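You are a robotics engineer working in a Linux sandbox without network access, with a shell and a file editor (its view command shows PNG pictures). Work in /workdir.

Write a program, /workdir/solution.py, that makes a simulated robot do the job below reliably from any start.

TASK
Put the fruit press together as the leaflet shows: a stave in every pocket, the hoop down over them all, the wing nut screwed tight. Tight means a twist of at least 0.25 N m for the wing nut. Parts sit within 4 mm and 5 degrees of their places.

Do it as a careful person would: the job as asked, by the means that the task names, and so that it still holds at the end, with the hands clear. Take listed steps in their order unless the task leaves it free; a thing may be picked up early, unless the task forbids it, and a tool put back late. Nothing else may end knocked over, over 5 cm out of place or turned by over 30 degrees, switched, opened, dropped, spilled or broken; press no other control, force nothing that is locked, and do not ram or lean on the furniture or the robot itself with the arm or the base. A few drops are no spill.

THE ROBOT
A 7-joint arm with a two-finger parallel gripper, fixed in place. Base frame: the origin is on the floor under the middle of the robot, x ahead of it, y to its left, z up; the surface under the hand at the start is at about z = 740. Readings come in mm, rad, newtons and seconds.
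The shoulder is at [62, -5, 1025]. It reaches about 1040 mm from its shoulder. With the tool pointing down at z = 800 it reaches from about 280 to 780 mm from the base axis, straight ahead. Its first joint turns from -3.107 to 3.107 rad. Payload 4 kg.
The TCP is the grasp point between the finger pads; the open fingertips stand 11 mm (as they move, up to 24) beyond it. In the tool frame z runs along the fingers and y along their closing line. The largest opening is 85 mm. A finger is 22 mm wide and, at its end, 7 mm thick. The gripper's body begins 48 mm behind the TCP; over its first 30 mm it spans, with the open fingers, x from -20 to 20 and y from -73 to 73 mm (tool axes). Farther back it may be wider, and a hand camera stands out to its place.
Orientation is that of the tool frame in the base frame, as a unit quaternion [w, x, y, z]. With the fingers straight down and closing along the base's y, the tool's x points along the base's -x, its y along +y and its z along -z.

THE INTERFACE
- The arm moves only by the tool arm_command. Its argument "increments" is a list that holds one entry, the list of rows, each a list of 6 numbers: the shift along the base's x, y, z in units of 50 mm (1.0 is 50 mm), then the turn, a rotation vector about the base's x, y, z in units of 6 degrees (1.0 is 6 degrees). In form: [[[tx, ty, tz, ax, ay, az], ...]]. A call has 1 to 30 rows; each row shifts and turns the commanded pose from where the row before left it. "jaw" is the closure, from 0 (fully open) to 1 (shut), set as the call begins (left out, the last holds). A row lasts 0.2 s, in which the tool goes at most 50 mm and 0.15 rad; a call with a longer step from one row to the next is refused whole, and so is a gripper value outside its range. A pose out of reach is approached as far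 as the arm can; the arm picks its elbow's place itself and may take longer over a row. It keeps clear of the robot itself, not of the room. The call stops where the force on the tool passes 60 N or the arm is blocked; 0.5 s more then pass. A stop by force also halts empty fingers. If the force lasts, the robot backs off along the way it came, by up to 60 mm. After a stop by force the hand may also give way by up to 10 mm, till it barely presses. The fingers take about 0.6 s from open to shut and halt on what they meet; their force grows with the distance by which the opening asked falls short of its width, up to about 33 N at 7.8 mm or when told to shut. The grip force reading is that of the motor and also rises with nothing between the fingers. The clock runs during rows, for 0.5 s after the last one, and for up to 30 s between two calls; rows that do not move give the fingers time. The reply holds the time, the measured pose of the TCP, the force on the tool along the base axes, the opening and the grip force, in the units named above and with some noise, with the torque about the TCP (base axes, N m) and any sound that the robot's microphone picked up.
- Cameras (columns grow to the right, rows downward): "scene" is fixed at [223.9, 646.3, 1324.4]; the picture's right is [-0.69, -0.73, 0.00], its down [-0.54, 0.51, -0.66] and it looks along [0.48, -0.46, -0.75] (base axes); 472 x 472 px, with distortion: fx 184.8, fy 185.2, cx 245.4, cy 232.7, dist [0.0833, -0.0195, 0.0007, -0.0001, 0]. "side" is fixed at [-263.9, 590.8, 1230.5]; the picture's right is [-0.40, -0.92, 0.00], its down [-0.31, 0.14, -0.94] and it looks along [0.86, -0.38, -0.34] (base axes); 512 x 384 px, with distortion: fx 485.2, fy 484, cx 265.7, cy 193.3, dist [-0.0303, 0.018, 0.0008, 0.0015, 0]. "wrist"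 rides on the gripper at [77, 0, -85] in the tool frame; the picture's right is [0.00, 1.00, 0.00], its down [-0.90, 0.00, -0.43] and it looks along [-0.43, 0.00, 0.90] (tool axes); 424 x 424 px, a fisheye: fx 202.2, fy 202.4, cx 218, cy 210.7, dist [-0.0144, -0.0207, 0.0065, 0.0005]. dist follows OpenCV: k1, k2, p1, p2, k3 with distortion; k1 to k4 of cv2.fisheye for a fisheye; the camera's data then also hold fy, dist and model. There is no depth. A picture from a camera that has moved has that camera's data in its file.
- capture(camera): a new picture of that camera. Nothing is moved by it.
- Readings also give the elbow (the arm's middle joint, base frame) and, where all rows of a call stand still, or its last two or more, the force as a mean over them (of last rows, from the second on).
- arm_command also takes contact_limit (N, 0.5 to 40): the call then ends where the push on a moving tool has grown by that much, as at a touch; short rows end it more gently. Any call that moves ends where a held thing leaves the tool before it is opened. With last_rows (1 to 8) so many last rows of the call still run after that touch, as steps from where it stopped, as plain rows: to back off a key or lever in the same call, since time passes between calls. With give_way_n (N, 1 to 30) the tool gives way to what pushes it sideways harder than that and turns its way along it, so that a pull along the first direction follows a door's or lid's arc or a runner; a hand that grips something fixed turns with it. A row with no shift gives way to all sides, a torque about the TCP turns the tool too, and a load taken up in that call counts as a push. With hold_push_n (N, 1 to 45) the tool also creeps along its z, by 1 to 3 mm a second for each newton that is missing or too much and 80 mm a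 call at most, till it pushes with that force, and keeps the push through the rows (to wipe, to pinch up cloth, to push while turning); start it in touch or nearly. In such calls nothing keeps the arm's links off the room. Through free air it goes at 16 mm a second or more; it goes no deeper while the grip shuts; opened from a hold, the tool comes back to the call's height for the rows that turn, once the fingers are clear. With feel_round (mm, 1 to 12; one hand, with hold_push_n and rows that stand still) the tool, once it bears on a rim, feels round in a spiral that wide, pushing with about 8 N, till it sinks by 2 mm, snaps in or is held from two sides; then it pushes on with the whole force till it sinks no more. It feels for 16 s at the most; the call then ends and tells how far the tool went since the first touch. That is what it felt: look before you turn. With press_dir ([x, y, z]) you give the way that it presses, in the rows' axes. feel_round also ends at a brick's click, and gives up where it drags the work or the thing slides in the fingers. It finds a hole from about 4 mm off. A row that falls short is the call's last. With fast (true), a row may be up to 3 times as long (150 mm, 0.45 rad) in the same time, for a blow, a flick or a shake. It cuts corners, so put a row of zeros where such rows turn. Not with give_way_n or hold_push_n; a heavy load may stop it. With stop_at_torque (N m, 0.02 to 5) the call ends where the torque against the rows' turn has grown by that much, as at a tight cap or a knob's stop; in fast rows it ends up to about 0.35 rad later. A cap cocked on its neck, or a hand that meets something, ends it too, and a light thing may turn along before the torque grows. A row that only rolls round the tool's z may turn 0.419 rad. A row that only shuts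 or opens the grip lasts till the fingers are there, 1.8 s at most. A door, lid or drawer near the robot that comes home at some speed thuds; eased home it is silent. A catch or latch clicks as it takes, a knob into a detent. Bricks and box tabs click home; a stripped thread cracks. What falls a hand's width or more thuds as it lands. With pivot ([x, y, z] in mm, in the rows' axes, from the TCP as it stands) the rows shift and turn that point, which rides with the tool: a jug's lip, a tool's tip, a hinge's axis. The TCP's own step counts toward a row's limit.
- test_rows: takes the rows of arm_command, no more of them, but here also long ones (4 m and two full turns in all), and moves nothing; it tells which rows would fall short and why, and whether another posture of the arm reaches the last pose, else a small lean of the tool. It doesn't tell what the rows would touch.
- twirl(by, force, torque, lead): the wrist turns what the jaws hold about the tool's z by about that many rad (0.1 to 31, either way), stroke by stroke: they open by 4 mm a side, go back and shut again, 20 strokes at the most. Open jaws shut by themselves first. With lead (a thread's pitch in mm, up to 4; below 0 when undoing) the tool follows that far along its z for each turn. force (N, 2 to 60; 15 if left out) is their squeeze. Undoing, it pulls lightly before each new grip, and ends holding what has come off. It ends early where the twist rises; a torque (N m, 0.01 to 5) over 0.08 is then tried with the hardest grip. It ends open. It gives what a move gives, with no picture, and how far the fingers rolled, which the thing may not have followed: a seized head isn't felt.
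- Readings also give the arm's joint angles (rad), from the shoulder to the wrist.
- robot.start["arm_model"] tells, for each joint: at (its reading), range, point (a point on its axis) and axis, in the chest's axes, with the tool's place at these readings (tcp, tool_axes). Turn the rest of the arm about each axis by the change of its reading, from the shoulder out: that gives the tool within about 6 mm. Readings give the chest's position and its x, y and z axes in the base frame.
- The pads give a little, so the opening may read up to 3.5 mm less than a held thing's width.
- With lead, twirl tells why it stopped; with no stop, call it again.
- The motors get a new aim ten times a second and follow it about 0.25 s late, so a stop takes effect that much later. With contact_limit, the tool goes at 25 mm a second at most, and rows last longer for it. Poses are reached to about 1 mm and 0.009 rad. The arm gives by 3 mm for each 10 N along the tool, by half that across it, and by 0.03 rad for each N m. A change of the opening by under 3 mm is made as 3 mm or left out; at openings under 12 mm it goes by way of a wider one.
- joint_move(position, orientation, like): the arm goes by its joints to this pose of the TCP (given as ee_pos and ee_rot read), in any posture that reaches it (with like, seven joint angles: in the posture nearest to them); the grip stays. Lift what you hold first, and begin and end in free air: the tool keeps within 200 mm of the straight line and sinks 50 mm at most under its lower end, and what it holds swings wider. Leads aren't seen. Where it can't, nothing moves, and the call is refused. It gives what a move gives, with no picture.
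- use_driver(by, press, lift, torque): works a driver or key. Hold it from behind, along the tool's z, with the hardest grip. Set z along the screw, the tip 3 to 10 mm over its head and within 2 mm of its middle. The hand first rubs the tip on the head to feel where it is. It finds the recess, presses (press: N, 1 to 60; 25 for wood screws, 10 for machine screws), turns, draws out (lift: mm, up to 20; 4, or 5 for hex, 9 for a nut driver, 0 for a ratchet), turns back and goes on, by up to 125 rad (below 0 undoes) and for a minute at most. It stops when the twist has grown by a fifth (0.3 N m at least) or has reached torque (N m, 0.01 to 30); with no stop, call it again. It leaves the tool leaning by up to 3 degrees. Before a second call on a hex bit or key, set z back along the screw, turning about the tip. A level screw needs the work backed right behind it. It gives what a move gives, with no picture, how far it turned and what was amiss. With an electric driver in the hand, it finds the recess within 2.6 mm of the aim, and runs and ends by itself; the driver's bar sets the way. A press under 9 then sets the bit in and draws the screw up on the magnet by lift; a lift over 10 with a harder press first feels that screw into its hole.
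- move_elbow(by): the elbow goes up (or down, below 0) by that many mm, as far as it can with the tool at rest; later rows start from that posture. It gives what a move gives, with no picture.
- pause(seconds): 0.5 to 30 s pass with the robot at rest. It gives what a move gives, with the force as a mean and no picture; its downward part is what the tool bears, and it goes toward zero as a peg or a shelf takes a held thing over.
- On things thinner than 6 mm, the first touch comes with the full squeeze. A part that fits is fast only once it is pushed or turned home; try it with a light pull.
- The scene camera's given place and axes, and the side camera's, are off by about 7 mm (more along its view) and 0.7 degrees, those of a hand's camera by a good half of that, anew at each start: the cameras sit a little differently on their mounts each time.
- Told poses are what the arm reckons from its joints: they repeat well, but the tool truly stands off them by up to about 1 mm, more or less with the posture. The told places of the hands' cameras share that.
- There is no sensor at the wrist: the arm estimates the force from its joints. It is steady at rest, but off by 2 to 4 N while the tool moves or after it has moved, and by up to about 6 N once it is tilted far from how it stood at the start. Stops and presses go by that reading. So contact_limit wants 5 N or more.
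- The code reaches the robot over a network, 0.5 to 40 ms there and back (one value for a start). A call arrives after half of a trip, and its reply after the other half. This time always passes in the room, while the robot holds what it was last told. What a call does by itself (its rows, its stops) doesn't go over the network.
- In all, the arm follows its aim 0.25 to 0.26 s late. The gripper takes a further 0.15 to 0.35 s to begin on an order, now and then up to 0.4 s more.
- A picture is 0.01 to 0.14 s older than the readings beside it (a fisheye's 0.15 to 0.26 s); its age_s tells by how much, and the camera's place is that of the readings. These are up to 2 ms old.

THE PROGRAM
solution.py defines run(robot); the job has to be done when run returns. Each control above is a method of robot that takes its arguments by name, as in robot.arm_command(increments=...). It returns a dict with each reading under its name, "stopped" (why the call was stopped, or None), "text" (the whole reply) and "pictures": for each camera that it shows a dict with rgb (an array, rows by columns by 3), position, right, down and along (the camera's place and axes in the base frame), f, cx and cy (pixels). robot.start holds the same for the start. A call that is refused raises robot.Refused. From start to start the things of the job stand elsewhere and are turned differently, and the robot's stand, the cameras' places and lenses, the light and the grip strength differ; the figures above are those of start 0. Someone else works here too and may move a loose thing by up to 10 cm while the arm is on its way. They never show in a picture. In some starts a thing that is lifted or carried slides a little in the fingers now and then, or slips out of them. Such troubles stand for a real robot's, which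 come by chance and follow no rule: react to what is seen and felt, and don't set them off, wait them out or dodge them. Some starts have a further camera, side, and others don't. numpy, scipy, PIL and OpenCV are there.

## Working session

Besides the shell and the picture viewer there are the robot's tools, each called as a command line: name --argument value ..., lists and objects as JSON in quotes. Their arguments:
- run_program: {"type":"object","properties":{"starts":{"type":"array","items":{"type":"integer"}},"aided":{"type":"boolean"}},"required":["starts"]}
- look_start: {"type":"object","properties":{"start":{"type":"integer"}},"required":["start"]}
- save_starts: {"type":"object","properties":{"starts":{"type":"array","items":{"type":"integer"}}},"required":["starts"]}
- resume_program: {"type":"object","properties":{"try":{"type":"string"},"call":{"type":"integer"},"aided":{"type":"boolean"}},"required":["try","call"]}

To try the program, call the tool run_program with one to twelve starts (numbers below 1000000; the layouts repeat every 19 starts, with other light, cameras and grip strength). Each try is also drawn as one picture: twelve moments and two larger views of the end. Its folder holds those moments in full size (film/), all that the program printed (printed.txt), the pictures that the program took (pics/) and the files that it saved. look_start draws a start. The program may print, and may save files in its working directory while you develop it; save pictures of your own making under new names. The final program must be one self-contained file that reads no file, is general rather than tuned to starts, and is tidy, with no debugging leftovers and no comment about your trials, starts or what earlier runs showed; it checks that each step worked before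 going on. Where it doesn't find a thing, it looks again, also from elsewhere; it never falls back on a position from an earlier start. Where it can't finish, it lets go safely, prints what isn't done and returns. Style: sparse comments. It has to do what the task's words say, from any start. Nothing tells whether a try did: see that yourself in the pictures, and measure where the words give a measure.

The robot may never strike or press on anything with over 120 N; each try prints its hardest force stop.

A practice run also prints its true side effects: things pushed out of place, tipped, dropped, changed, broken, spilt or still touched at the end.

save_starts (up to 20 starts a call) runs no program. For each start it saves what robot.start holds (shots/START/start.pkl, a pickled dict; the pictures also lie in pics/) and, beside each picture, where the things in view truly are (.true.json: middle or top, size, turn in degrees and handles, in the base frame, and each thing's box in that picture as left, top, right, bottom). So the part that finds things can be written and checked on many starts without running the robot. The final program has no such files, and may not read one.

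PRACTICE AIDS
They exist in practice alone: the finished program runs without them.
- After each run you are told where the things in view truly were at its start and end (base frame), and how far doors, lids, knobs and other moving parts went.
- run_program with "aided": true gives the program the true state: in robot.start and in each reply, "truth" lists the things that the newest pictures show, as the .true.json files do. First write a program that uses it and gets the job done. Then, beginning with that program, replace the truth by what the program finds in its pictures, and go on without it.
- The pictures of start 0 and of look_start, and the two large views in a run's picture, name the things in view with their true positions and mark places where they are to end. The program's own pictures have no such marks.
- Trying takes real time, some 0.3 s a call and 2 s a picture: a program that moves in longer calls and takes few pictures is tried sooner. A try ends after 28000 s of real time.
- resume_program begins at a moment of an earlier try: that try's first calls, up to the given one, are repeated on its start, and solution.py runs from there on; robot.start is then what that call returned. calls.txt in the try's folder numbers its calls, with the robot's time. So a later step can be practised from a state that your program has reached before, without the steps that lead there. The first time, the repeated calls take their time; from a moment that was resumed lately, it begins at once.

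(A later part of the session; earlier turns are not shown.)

View /workdir/v/all_scene0.png

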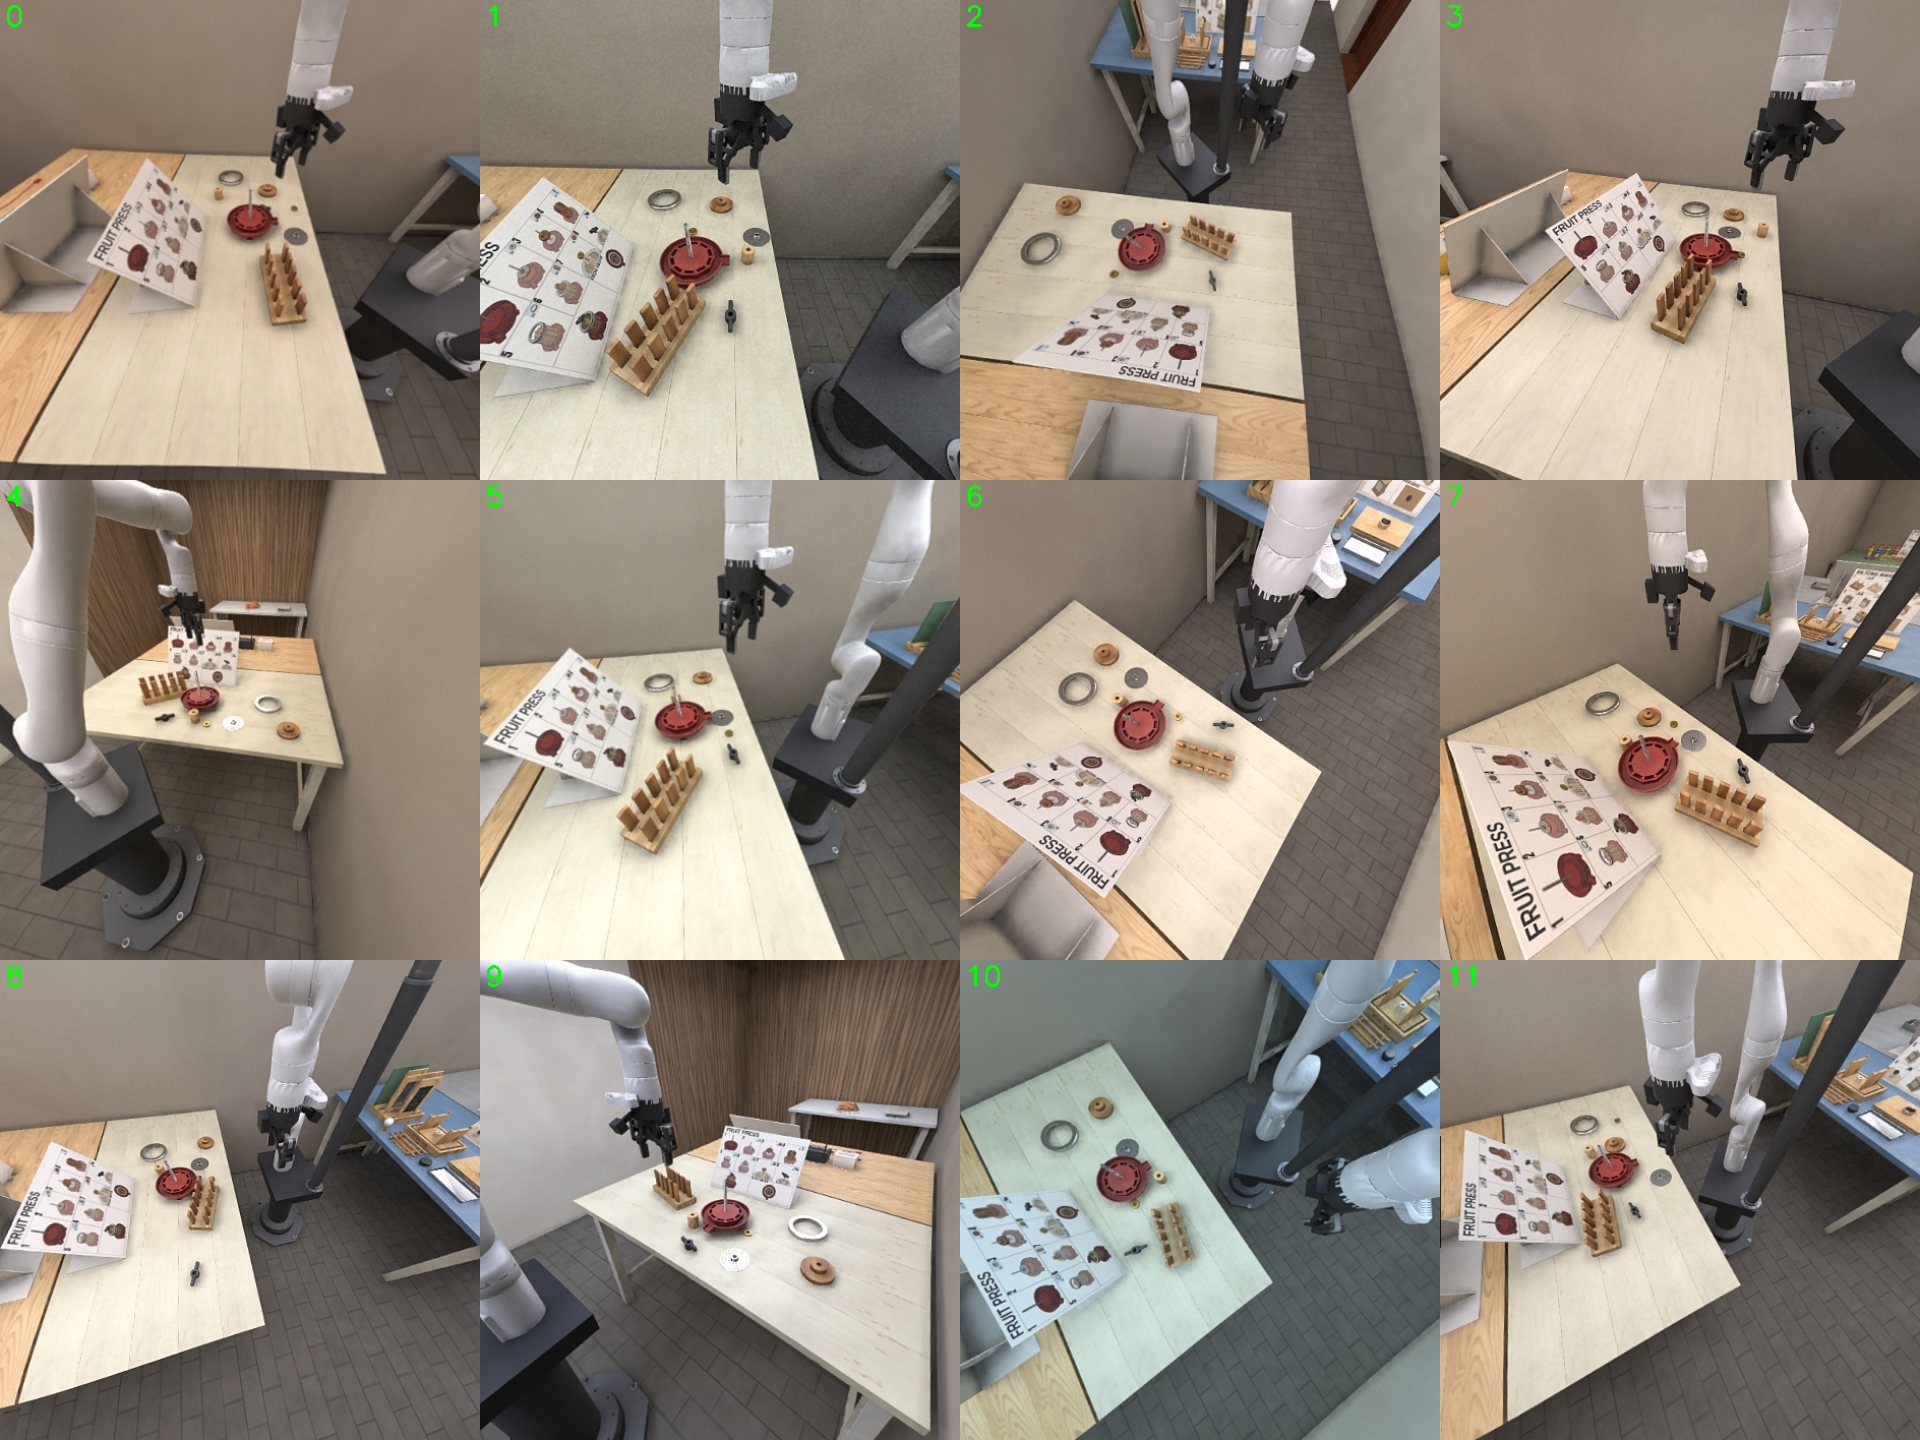

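View /workdir/v/all_wrist0.png

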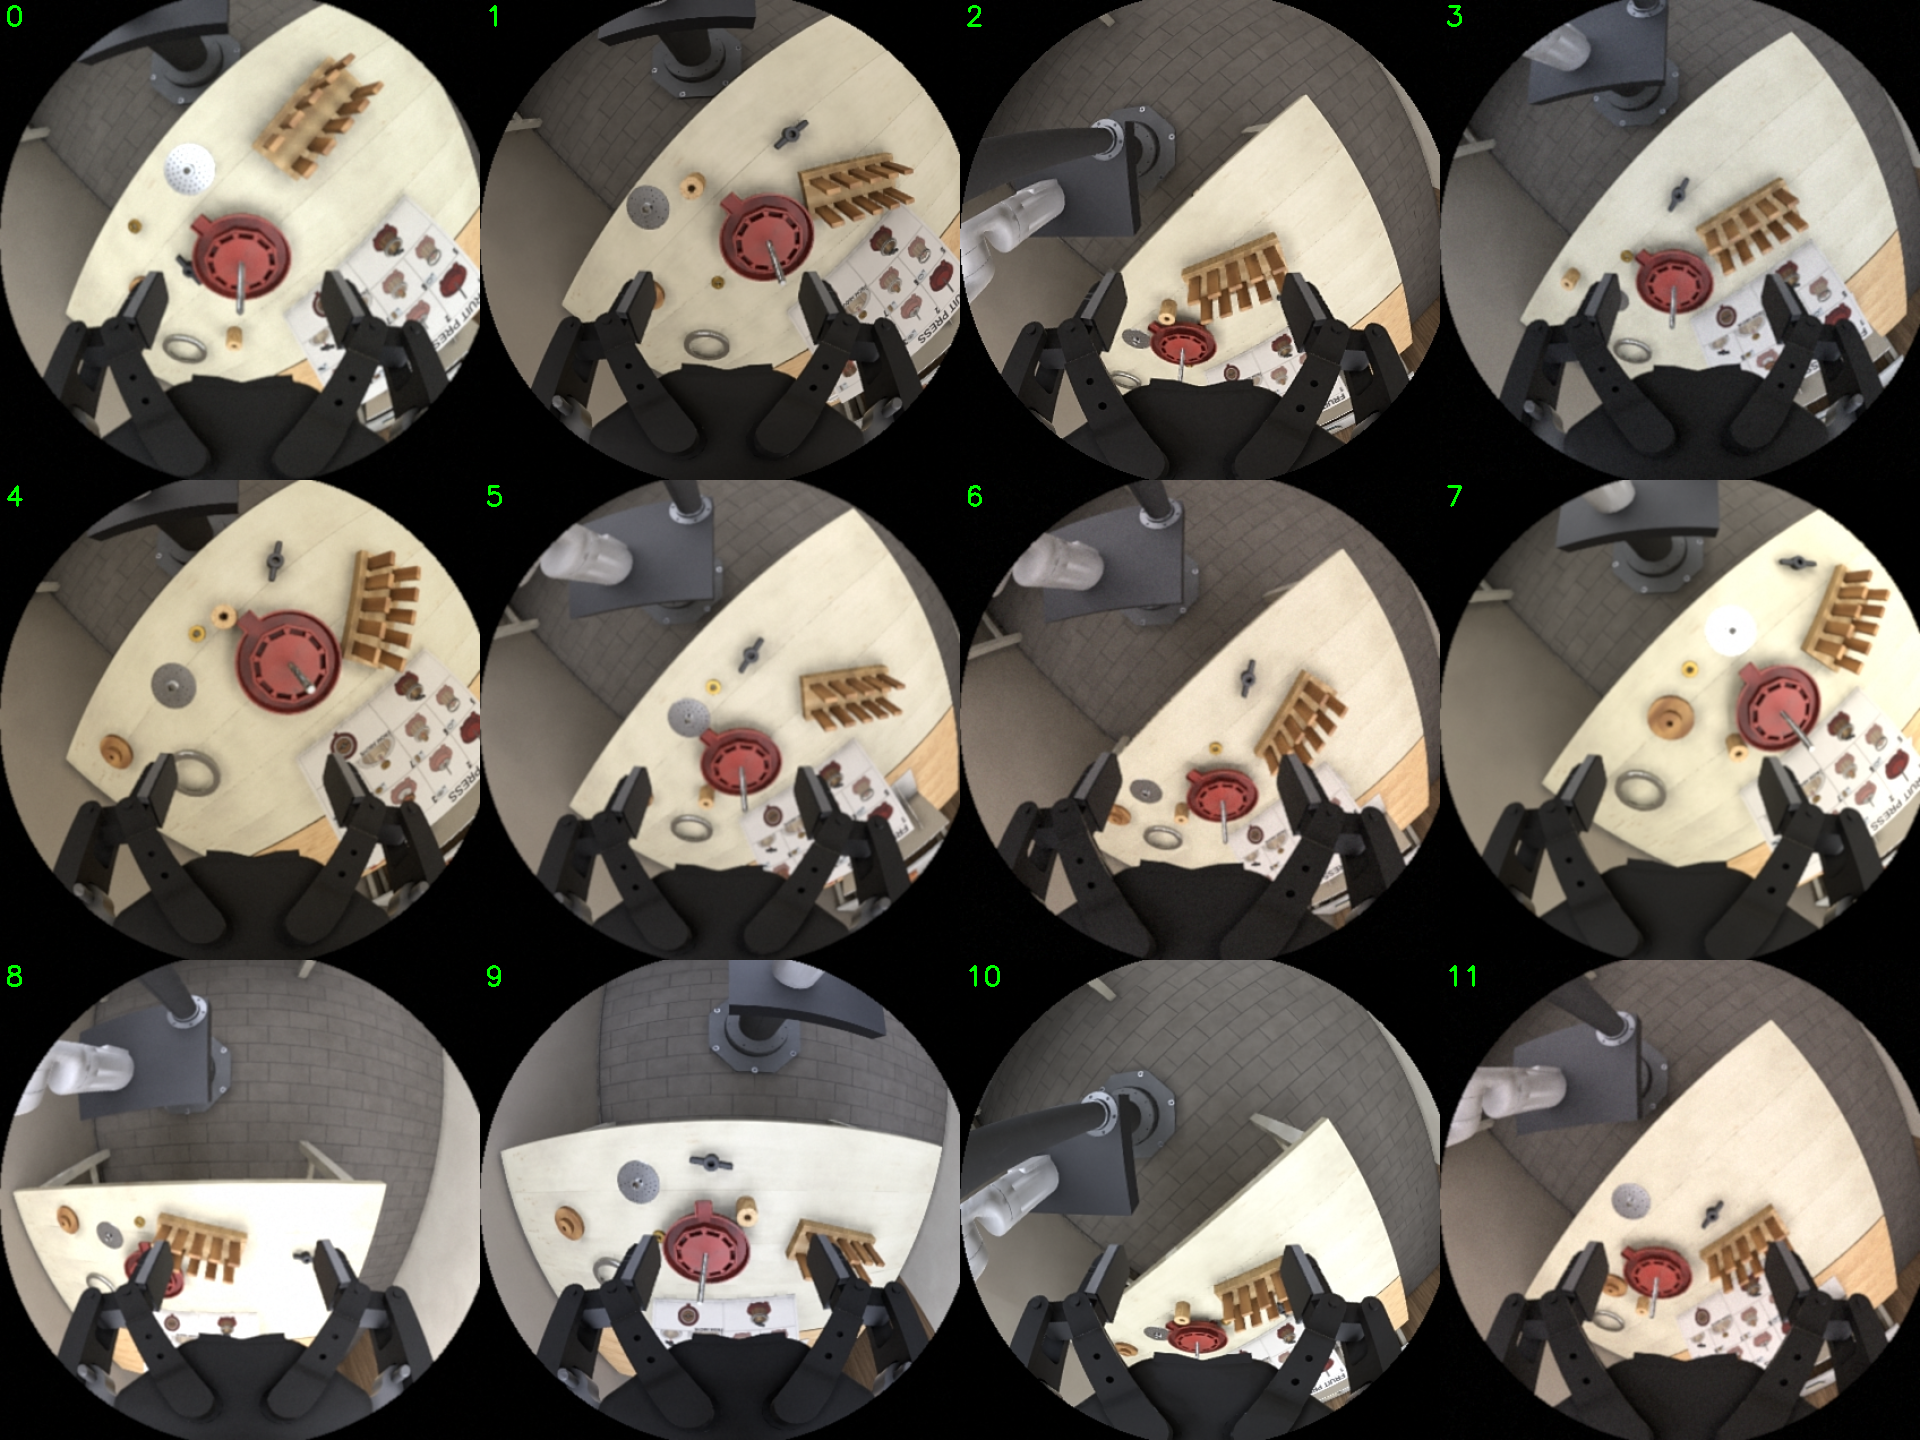

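View /workdir/v/all_side0.png

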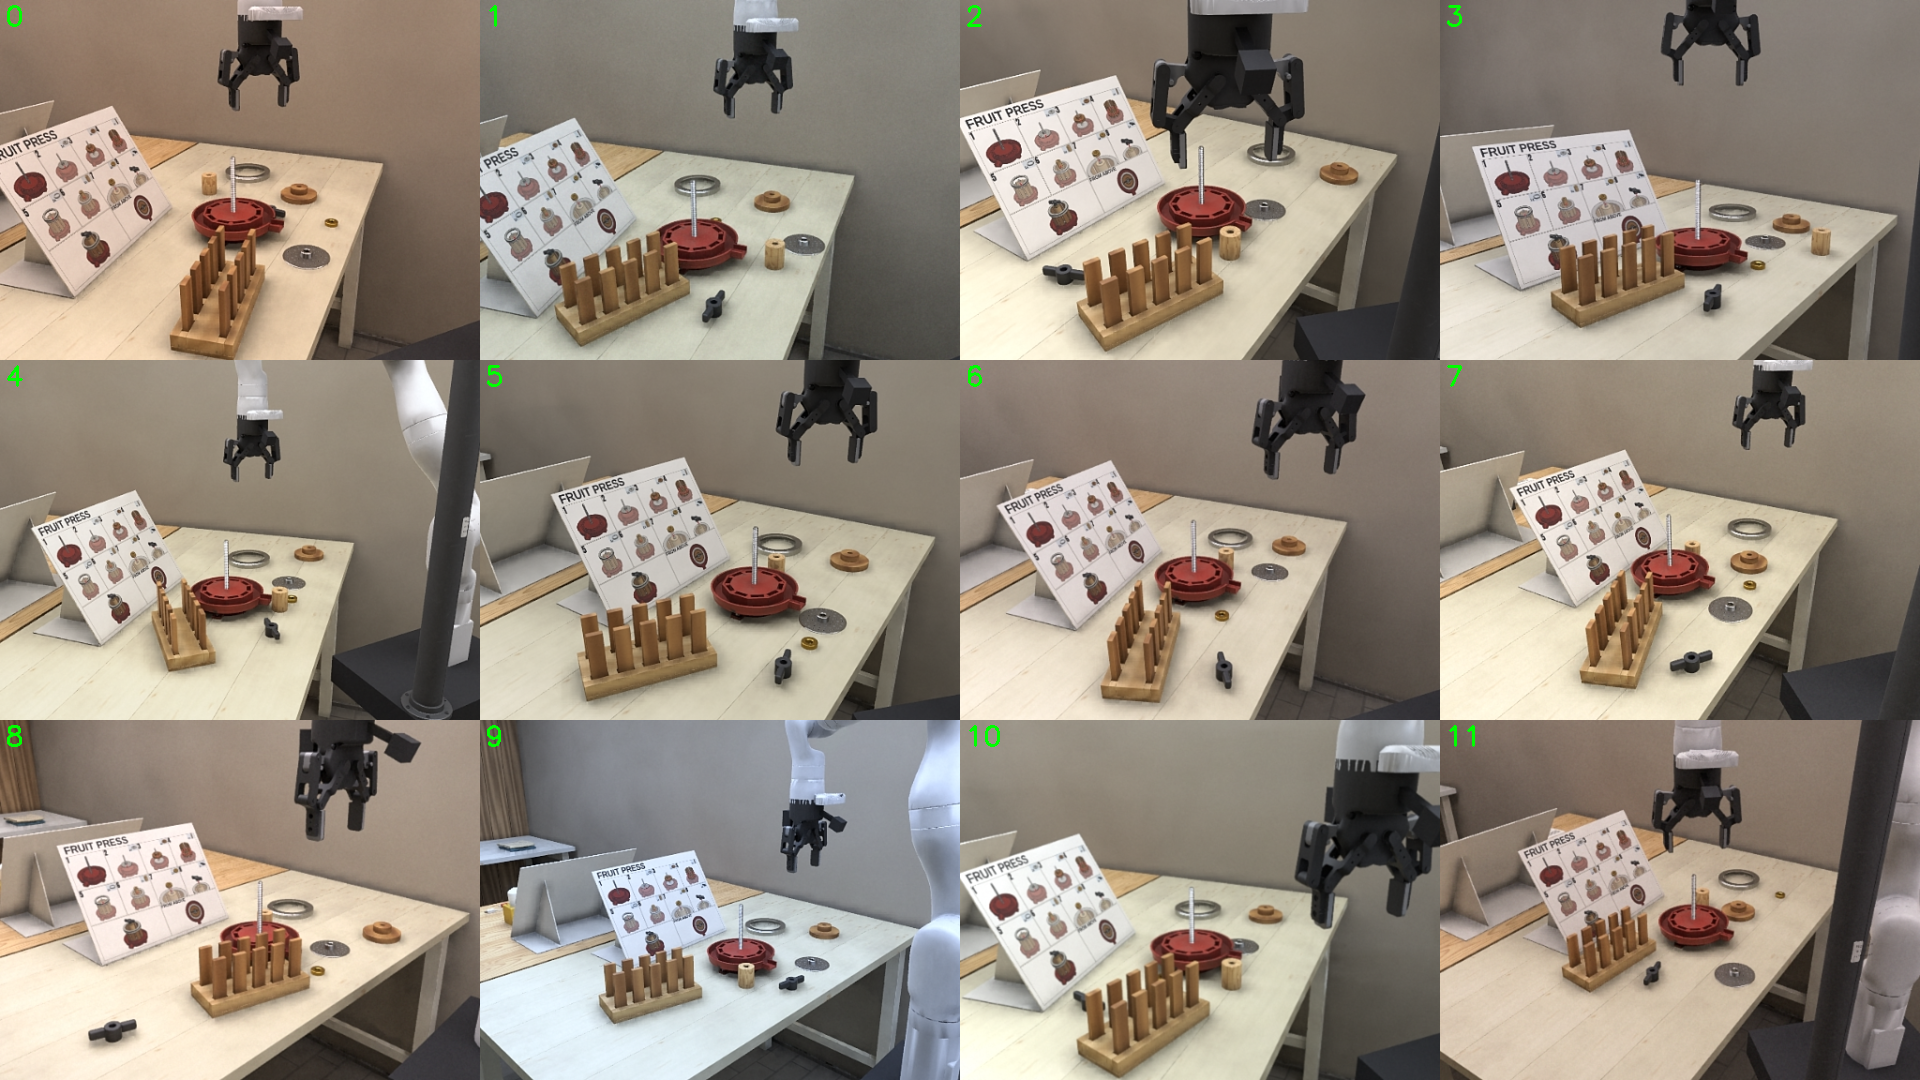

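```bash
cd /workdir; python3 - <<'E'
import json
names={}
for i in range(19):
  for c in ['scene','wrist','side']:
    for t in json.load(open(f'/workdir/shots/{i}/pics/000_{c}.true.json'))['things']:
        names.setdefault(t['name'],[]).append((i,c))
        if i==16 and c=='side': print(t)
for n,v in names.items(): print(n,len(v), v if len(v)<8 else '')
E
python3 - <<'E'
import cv2,numpy as np
a=cv2.imread('/workdir/v/all_scene1.png')[:960];b=cv2.imread('/workdir/v/all_side1.png')[:720]
cv2.imwrite('/workdir/v/t.png',cv2.resize(np.vstack([a,b]),None,fx=.8,fy=.8,interpolation=cv2.INTER_AREA))
E
```

```text
{'name': 'oak stave', 'centre': [252.0, 474.0, 800.0], 'size': [27.0, 10.0, 105.0], 'yaw': -50.0, 'tilt': 0, 'foot_top_z': [748.0, 853.0], 'box': [211, 306, 226, 361]}
{'name': 'oak stave', 'centre': [281.0, 440.0, 800.0], 'size': [27.0, 10.0, 105.0], 'yaw': -50.0, 'tilt': 0, 'foot_top_z': [748.0, 853.0], 'box': [225, 289, 238, 342]}
{'name': 'oak stave', 'centre': [309.0, 407.0, 800.0], 'size': [27.0, 10.0, 105.0], 'yaw': -50.0, 'tilt': 0, 'foot_top_z': [748.0, 853.0], 'box': [236, 273, 249, 323]}
{'name': 'oak stave', 'centre': [337.0, 373.0, 800.0], 'size': [27.0, 10.0, 105.0], 'yaw': -50.0, 'tilt': 0, 'foot_top_z': [748.0, 853.0], 'box': [248, 259, 259, 307]}
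{'name': 'oak stave', 'centre': [366.0, 339.0, 800.0], 'size': [27.0, 10.0, 105.0], 'yaw': -50.0, 'tilt': 0, 'foot_top_z': [748.0, 853.0], 'box': [258, 245, 268, 291]}
{'name': 'oak stave', 'centre': [298.0, 512.0, 800.0], 'size': [27.0, 10.0, 105.0], 'yaw': -50.0, 'tilt': 0, 'foot_top_z': [748.0, 853.0], 'box': [175, 296, 193, 350]}
{'name': 'oak stave', 'centre': [326.0, 479.0, 800.0], 'size': [27.0, 10.0, 105.0], 'yaw': -50.0, 'tilt': 0, 'foot_top_z': [748.0, 853.0], 'box': [190, 280, 206, 331]}
{'name': 'oak stave', 'centre': [355.0, 445.0, 800.0], 'size': [27.0, 10.0, 105.0], 'yaw': -50.0, 'tilt': 0, 'foot_top_z': [748.0, 853.0], 'box': [204, 265, 218, 314]}
{'name': 'oak stave', 'centre': [383.0, 411.0, 800.0], 'size': [27.0, 10.0, 105.0], 'yaw': -50.0, 'tilt': 0, 'foot_top_z': [748.0, 853.0], 'box': [216, 251, 229, 298]}
{'name': 'oak stave', 'centre': [411.0, 378.0, 800.0], 'size': [27.0, 10.0, 105.0], 'yaw': -50.0, 'tilt': 0, 'foot_top_z': [748.0, 853.0], 'box': [227, 239, 239, 284]}
{'name': 'strainer disc', 'centre': [446.0, 164.0, 748.0], 'size': [100.0, 100.0, 16.0], 'yaw': 98.0, 'tilt': 0, 'foot_top_z': [740.0, 756.0], 'box': [293, 239, 340, 266]}
{'name': 'press plate', 'centre': [614.0, -76.0, 757.0], 'size': [100.0, 100.0, 34.0], 'yaw': -60.0, 'tilt': 0, 'foot_top_z': [740.0, 774.0], 'box': [338, 184, 377, 206]}
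{'name': 'spacer block', 'centre': [475.0, 432.0, 768.0], 'size': [42.0, 42.0, 56.0], 'yaw': -16.0, 'tilt': 0, 'foot_top_z': [740.0, 796.0], 'box': [183, 252, 206, 287]}
{'name': 'top hoop', 'centre': [784.0, 18.0, 748.0], 'size': [140.0, 140.0, 17.0], 'yaw': -12.0, 'tilt': 0, 'foot_top_z': [740.0, 757.0], 'box': [270, 165, 309, 191]}
{'name': 'wing nut', 'centre': [306.0, 295.0, 753.0], 'size': [84.0, 30.0, 26.0], 'yaw': 146.0, 'tilt': 0, 'foot_top_z': [740.0, 766.0], 'box': [291, 286, 309, 322]}
{'name': 'stave holder', 'centre': [332.0, 426.0, 755.0], 'size': [230.0, 100.0, 30.0], 'yaw': -50.0, 'tilt': 0, 'foot_top_z': [740.0, 770.0], 'box': [166, 270, 278, 383]}
oak stave 570 
strainer disc 57 
press plate 57 
spacer block 57 
thrust washer 54 
top hoop 57 
wing nut 57 
stave holder 3 [(16, 'scene'), (16, 'wrist'), (16, 'side')]
```

View /workdir/v/t.png

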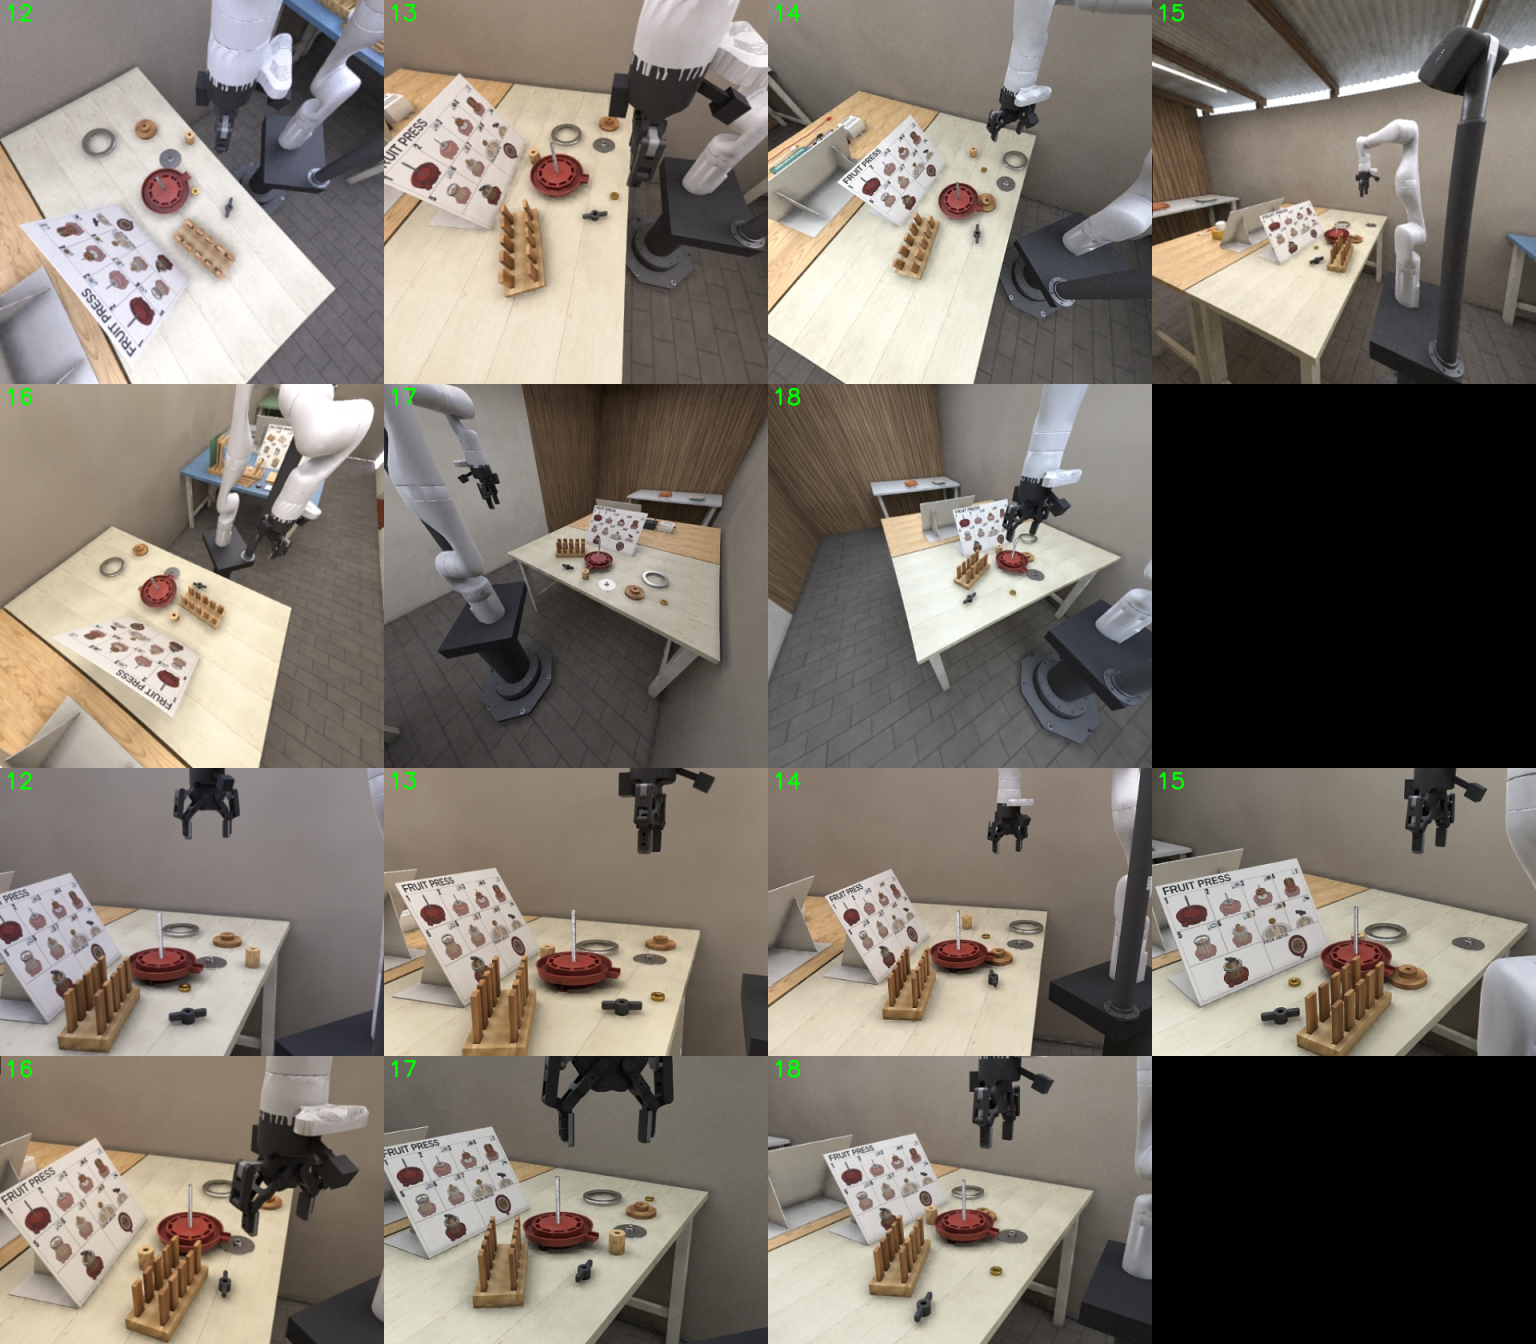

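```bash
mkdir -p /workdir/dev; cd /workdir; cat > dev/cam.py <<'E'
import numpy as np, cv2, json
class Cam:
    def __init__(s,p):
        s.p=np.array(p['position'],float)
        M=np.array([p['right'],p['down'],p['along']],float)
        u,_,vt=np.linalg.svd(M); s.M=u@vt
        s.f=np.array([p['f'],p.get('fy',p['f'])]); s.c=np.array([p['cx'],p['cy']])
        s.d=np.array(p['dist'],float); s.fish=p['model']=='fisheye'
        s.rgb=p.get('rgb')
    def proj(s,P):
        q=(np.asarray(P,float)-s.p)@s.M.T
        if s.fish:
            r=np.hypot(q[...,0],q[...,1])+1e-9; t=np.arctan2(r,q[...,2]); t2=t*t
            td=t*(1+t2*(s.d[0]+t2*(s.d[1]+t2*(s.d[2]+t2*s.d[3]))))
            xy=q[...,:2]*(td/r)[...,None]
        else:
            x=q[...,0]/q[...,2]; y=q[...,1]/q[...,2]; r2=x*x+y*y; k1,k2,p1,p2,k3=s.d
            g=1+r2*(k1+r2*(k2+r2*k3))
            xy=np.stack([x*g+2*p1*x*y+p2*(r2+2*x*x),y*g+p1*(r2+2*y*y)+2*p2*x*y],-1)
        return xy*s.f+s.c
    def ray(s,uv):
        m=(np.asarray(uv,float)-s.c)/s.f
        if s.fish:
            td=np.linalg.norm(m,axis=-1)+1e-12; t=td.copy()
            for _ in range(20):
                t2=t*t; t=td/(1+t2*(s.d[0]+t2*(s.d[1]+t2*(s.d[2]+t2*s.d[3]))))
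            q=np.concatenate([m*(np.sin(t)/td)[...,None],np.cos(t)[...,None]],-1)
        else:
            x=cv2.undistortPoints(m.reshape(-1,1,2),np.eye(3),s.d).reshape(m.shape)
            q=np.concatenate([x,np.ones(m.shape[:-1]+(1,))],-1); q/=np.linalg.norm(q,axis=-1,keepdims=True)
        return q@s.M
    def onz(s,uv,z):
        d=s.ray(uv); return s.p+d*((z-s.p[2])/d[...,2])[...,None]
def load(path):
    p=json.load(open(path.replace('.png','.json'))); p['rgb']=cv2.imread(path)[...,::-1].copy(); return Cam(p)
def ortho(c,cen,half,z,res,yaw=0):
    n=int(2*half/res); a=(np.arange(n)-(n-1)/2)*res
    X,Y=np.meshgrid(a,-a); cs,sn=np.cos(yaw),np.sin(yaw)
    P=np.stack([cen[0]+cs*X-sn*Y,cen[1]+sn*X+cs*Y,np.full_like(X,z)],-1)
    uv=c.proj(P).astype(np.float32)
    return cv2.remap(c.rgb,uv[...,0],uv[...,1],cv2.INTER_CUBIC)
def tri(cs,uvs):
    A=np.zeros((3,3));b=np.zeros(3)
    for c,uv in zip(cs,uvs):
        d=c.ray(np.array(uv,float)); N=np.eye(3)-np.outer(d,d); A+=N; b+=N@c.p
    return np.linalg.solve(A,b)
def save(path,rgb,k=1):
    if k!=1: rgb=cv2.resize(rgb,None,fx=k,fy=k,interpolation=cv2.INTER_CUBIC if k>1 else cv2.INTER_AREA)
    cv2.imwrite(path,np.ascontiguousarray(rgb[...,::-1]) if rgb.ndim==3 else rgb)
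E
python3 - <<'E'
import sys; sys.path.insert(0,'/workdir/dev')
from cam import *
s=load('/workdir/shots/0/pics/000_side.png'); w=load('/workdir/shots/0/pics/000_wrist.png')
print(s.onz(np.array([[238,950],[552,662]])/3,740), w.onz(np.array([[1073,518],[752,825]])/3,740))
print('rodtop',tri([s,w],[np.array([745,503])/3,np.array([636,826])/3]))
print('rodfoot',tri([s,w],[np.array([747,678])/3,np.array([639,696])/3]))
d=s.ray(np.array([360,340])/3)
for t in (1200,1300,1400,1500): print(s.p+t*d)
E
```

```text
[[523.08372195 601.60140957 740.        ]
 [865.84151713 324.6813451  740.        ]] [[495.03103269 606.23868436 740.        ]
 [807.08138062 341.78952504 740.        ]]
rodtop [615.30826868 241.86519953 940.74330751]
rodfoot [619.18060272 240.45586567 809.47090474]
[ 909.08317027  451.16858064 1019.28080343]
[1006.83176779  439.53262903 1001.67920371]
[1104.58036531  427.89667741  984.077604  ]
[1202.32896283  416.2607258   966.47600428]
```

```bash
cd /workdir; cat > dev/exp_head.py <<'E'
import numpy as np, pickle
from scipy.spatial.transform import Rotation as Rot
def pose(r):
    w,x,y,z=r['ee_rot']; return np.array(r['ee_pos'],float),Rot.from_quat([x,y,z,w]).as_matrix()
def down(yaw,tilt=0):
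    return Rot.from_euler('z',yaw).as_matrix()@Rot.from_euler('y',np.pi-tilt).as_matrix()
class Arm:
    def __init__(s,robot):
        s.robot=robot; s.r=robot.start; s.p,s.R=pose(s.r)
    def rows(s,p,R,step=40,ang=0.12):
        d=np.array(p)-s.p; rv=Rot.from_matrix(R@s.R.T).as_rotvec()
        n=int(max(1,np.ceil(np.linalg.norm(d)/step),np.ceil(np.linalg.norm(rv)/ang)))
        return [list(map(float,np.r_[d/n/50,np.degrees(rv/n)/6]))]*n
    def go(s,p,R=None,step=40,still=0,show=True,**kw):
        R=s.R if R is None else R
        rows=s.rows(p,R,step)+[[0.]*6]*still
        for i in range(0,len(rows),30):
            s.r=s.robot.arm_command(increments=[rows[i:i+30]],**kw)
            if s.r['stopped']: break
        s.p,s.R=pose(s.r)
        if show: print('go',np.round(p,1),'->',s.p,'ang err',np.round(Rot.from_matrix(R@s.R.T).as_rotvec(),3),s.r['stopped'],s.r['ft_force'],s.r['gripper_width'],s.r['joint angles'],list(s.r.get('pictures',{})),s.r['time'])
        return s.r
    def view(s,target,dist,yaw,tilt):
        R=down(yaw,tilt); al=R@np.array([-.43,0,.903]); c=np.array(target)-dist*al
        s.go(c-R@np.array([77,0,-85.]),R,still=1)
        return s.robot.capture(camera='wrist')
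E
cat dev/exp_head.py > solution.py; cat >> solution.py <<'E'
def run(robot):
    a=Arm(robot); D=np.radians
    print(robot.start.keys()); print(robot.start.get('truth'))
    r=a.go([478,248,1100]); print(r['text']); print(r.keys())
    # leaflet
    n=D(50)
    for t in ([730,560,900],[660,620,900],[800,500,900]):
        r=a.view(t,260,n,D(25))
    print(r['text'])
    a.go([500,250,1100],down(D(20)))
    B=np.array([618,241,810.])
    a.view(B,300,D(20),D(-25))
    a.view(B,280,D(20),0)
    a.go([450,150,1050],down(D(20)))
    a.view(B,200,D(30),D(20))
    a.view(B+[0,0,100],200,D(30),D(45))
    a.go([450,100,1050],down(D(20)))
    a.view([464,144,750],170,D(17),D(0))
    a.view([575,11,750],150,D(0),D(0))
    a.view([756,0,760],170,D(0),D(10))
    a.view([979,59,750],200,D(0),D(30))
    a.go([700,50,1050],down(0))
    a.view([675,127,750],200,D(-30),D(0))
    a.go([600,50,1050],down(0))
    a.go([400,300,1050],down(D(45)))
    a.view([362,368,850],220,D(53),D(-20))
E
```

```text
(no output)
```

run_program --starts '[0]' --aided true

```text
start 0: the program ran to its end; ended at 43 s after 33 calls; force stops 0; side effects: none; picture: runs/002_start0/film.png
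truly, at the start (base frame, mm): oak stave middle [274.0, 397.0, 800.0], turned -37.0 degrees; oak stave middle [309.0, 370.0, 800.0], turned -37.0 degrees; oak stave middle [344.0, 344.0, 800.0], turned -37.0 degrees; oak stave middle [379.0, 318.0, 800.0], turned -37.0 degrees; oak stave middle [415.0, 291.0, 800.0], turned -37.0 degrees; oak stave middle [309.0, 445.0, 800.0], turned -37.0 degrees; oak stave middle [345.0, 418.0, 800.0], turned -37.0 degrees; oak stave middle [380.0, 392.0, 800.0], turned -37.0 degrees; oak stave middle [415.0, 366.0, 800.0], turned -37.0 degrees; oak stave middle [450.0, 339.0, 800.0], turned -37.0 degrees; strainer disc middle [464.0, 144.0, 748.0], turned 41.0 degrees; press plate middle [756.0, 0.0, 757.0], turned -144.0 degrees; spacer block middle [887.0, 217.0, 768.0], turned -61.0 degrees; thrust washer middle [575.0, 11.0, 745.0], turned 153.0 degrees; top hoop middle [979.0, 59.0, 748.0], turned -15.0 degrees; wing nut middle [675.0, 127.0, 753.0], turned -147.0 degrees
truly, at the end (base frame, mm): oak stave middle [274.0, 397.0, 800.0], turned -37.0 degrees; oak stave middle [309.0, 370.0, 800.0], turned -37.0 degrees; oak stave middle [344.0, 344.0, 800.0], turned -37.0 degrees; oak stave middle [379.0, 318.0, 800.0], turned -37.0 degrees; oak stave middle [415.0, 291.0, 800.0], turned -37.0 degrees; oak stave middle [309.0, 445.0, 800.0], turned -37.0 degrees; oak stave middle [345.0, 418.0, 800.0], turned -37.0 degrees; oak stave middle [380.0, 392.0, 800.0], turned -37.0 degrees; oak stave middle [415.0, 366.0, 800.0], turned -37.0 degrees; oak stave middle [450.0, 339.0, 800.0], turned -37.0 degrees; strainer disc middle [464.0, 144.0, 748.0], turned 41.0 degrees; press plate middle [756.0, 0.0, 757.0], turned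 -144.0 degrees; spacer block middle [887.0, 217.0, 768.0], turned -61.0 degrees; thrust washer middle [575.0, 11.0, 745.0], turned 153.0 degrees; top hoop middle [979.0, 59.0, 748.0], turned -15.0 degrees; wing nut middle [675.0, 127.0, 753.0], turned -147.0 degrees
.473, 1.045, 0.867, 1.854, 2.403] [] 10.4
go [ 647.5  251.8 1000.5] -> [ 574.3  251.6 1050.6] ang err [-0.071  0.204 -0.003] None [-0.6, -1.0, 0.3] 85.3 [0.319, 0.974, -0.723, 0.41, 0.546, 2.056, 2.876] [] 12.1
go [577.2 226.2 977.8] -> [576.5 226.2 977.2] ang err [-0.004 -0.001  0.001] None [1.0, -0.8, 0.2] 85.3 [-0.007, 0.841, -0.972, 1.115, 0.661, 1.484, 2.656] [] 13.6
go [ 450  150 1050] -> [ 450.5  149.8 1050.4] ang err [0.001 0.004 0.003] None [0.5, 0.5, -0.4] 85.3 [-0.372, 0.492, -1.159, 1.506, 0.454, 1.436, 2.684] [] 15.2
go [582.4 220.4 896.8] -> [581.7 221.3 896.6] ang err [ 0.004 -0.009  0.   ] None [0.4, -0.8, -0.2] 85.3 [-0.194, 0.757, -0.946, 1.676, 0.89, 0.777, 2.574] [] 17.1
go [553.9 204.  971.2] -> [554.7 204.2 972.1] ang err [-0.002  0.008 -0.006] None [1.1, -0.5, -1.6] 85.3 [0.264, 0.279, -0.037, 2.161, 1.117, -0.173, 2.204] [] 19.3
go [ 450  100 1050] -> [ 449.5   99.5 1050.5] ang err [0.003 0.005 0.003] None [0.4, -1.4, -1.1] 85.3 [1.201, 0.66, 1.676, 1.611, 2.485, -1.599, 0.822] [] 24.4
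go [467.7 145.1 818.5] -> [467.9 144.7 817.2] ang err [-0.004 -0.003 -0.   ] None [0.6, -0.5, 0.5] 85.3 [1.103, 1.018, 1.349, 1.897, 2.054, -1.22, 0.941] [] 26.3
go [587.5  11.  800.4] -> [587.5  11.5 800. ] ang err [ 0.006 -0.002  0.002] None [-0.4, -0.7, -0.7] 85.3 [0.656, 1.152, 1.3, 1.56, 2.012, -1.325, 0.789] [] 28.2
go [747.9   0.  828.1] -> [7.482e+02 1.000e-01 8.277e+02] ang err [-0.002 -0.004 -0.   ] None [1.2, 1.0, -0.6] 85.3 [0.431, 1.223, 1.26, 1.042, 1.936, -1.349, 0.552] [] 30.0
go [923.4  59.  828.3] -> [923.1  59.1 829.2] ang err [0.002 0.005 0.001] None [1.9, -0.9, 0.0] 85.3 [0.311, 1.386, 1.283, 0.524, 1.805, -1.072, 0.216] [] 32.1
go [ 700   50 1050] -> [ 699.9   50.5 1049.3] ang err [ 0.     0.008 -0.006] None [-0.3, -0.2, 0.1] 85.3 [0.29, 1.016, 1.307, 0.422, 2.04, -1.963, 0.162] [] 34.2
go [667.2 131.5 845.6] -> [667.  131.8 845.4] ang err [-0.005 -0.009  0.005] None [0.0, 0.2, -0.6] 85.3 [0.682, 1.23, 1.388, 1.087, 1.955, -1.585, -0.155] [] 36.2
go [ 600   50 1050] -> [ 599.7   49.7 1051.3] ang err [-0.006  0.004 -0.002] None [-0.1, -0.7, -0.1] 85.3 [0.649, 0.862, 1.461, 1.089, 2.248, -1.799, 0.482] [] 37.9
go [ 400  300 1050] -> [ 400.7  299.2 1050. ] ang err [-0.001  0.002 -0.   ] None [0.0, -0.4, -0.4] 85.3 [1.517, 0.731, 1.571, 1.442, 2.405, -1.665, 0.754] [] 41.0
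go [375.4 385.8 962.8] -> [375.4 387.2 963.5] ang err [ 0.002 -0.001  0.   ] None [0.3, -2.0, 0.0] 85.3 [1.342, 1.011, 1.251, 1.023, 2.393, -1.922, 0.567] [] 43.3
```

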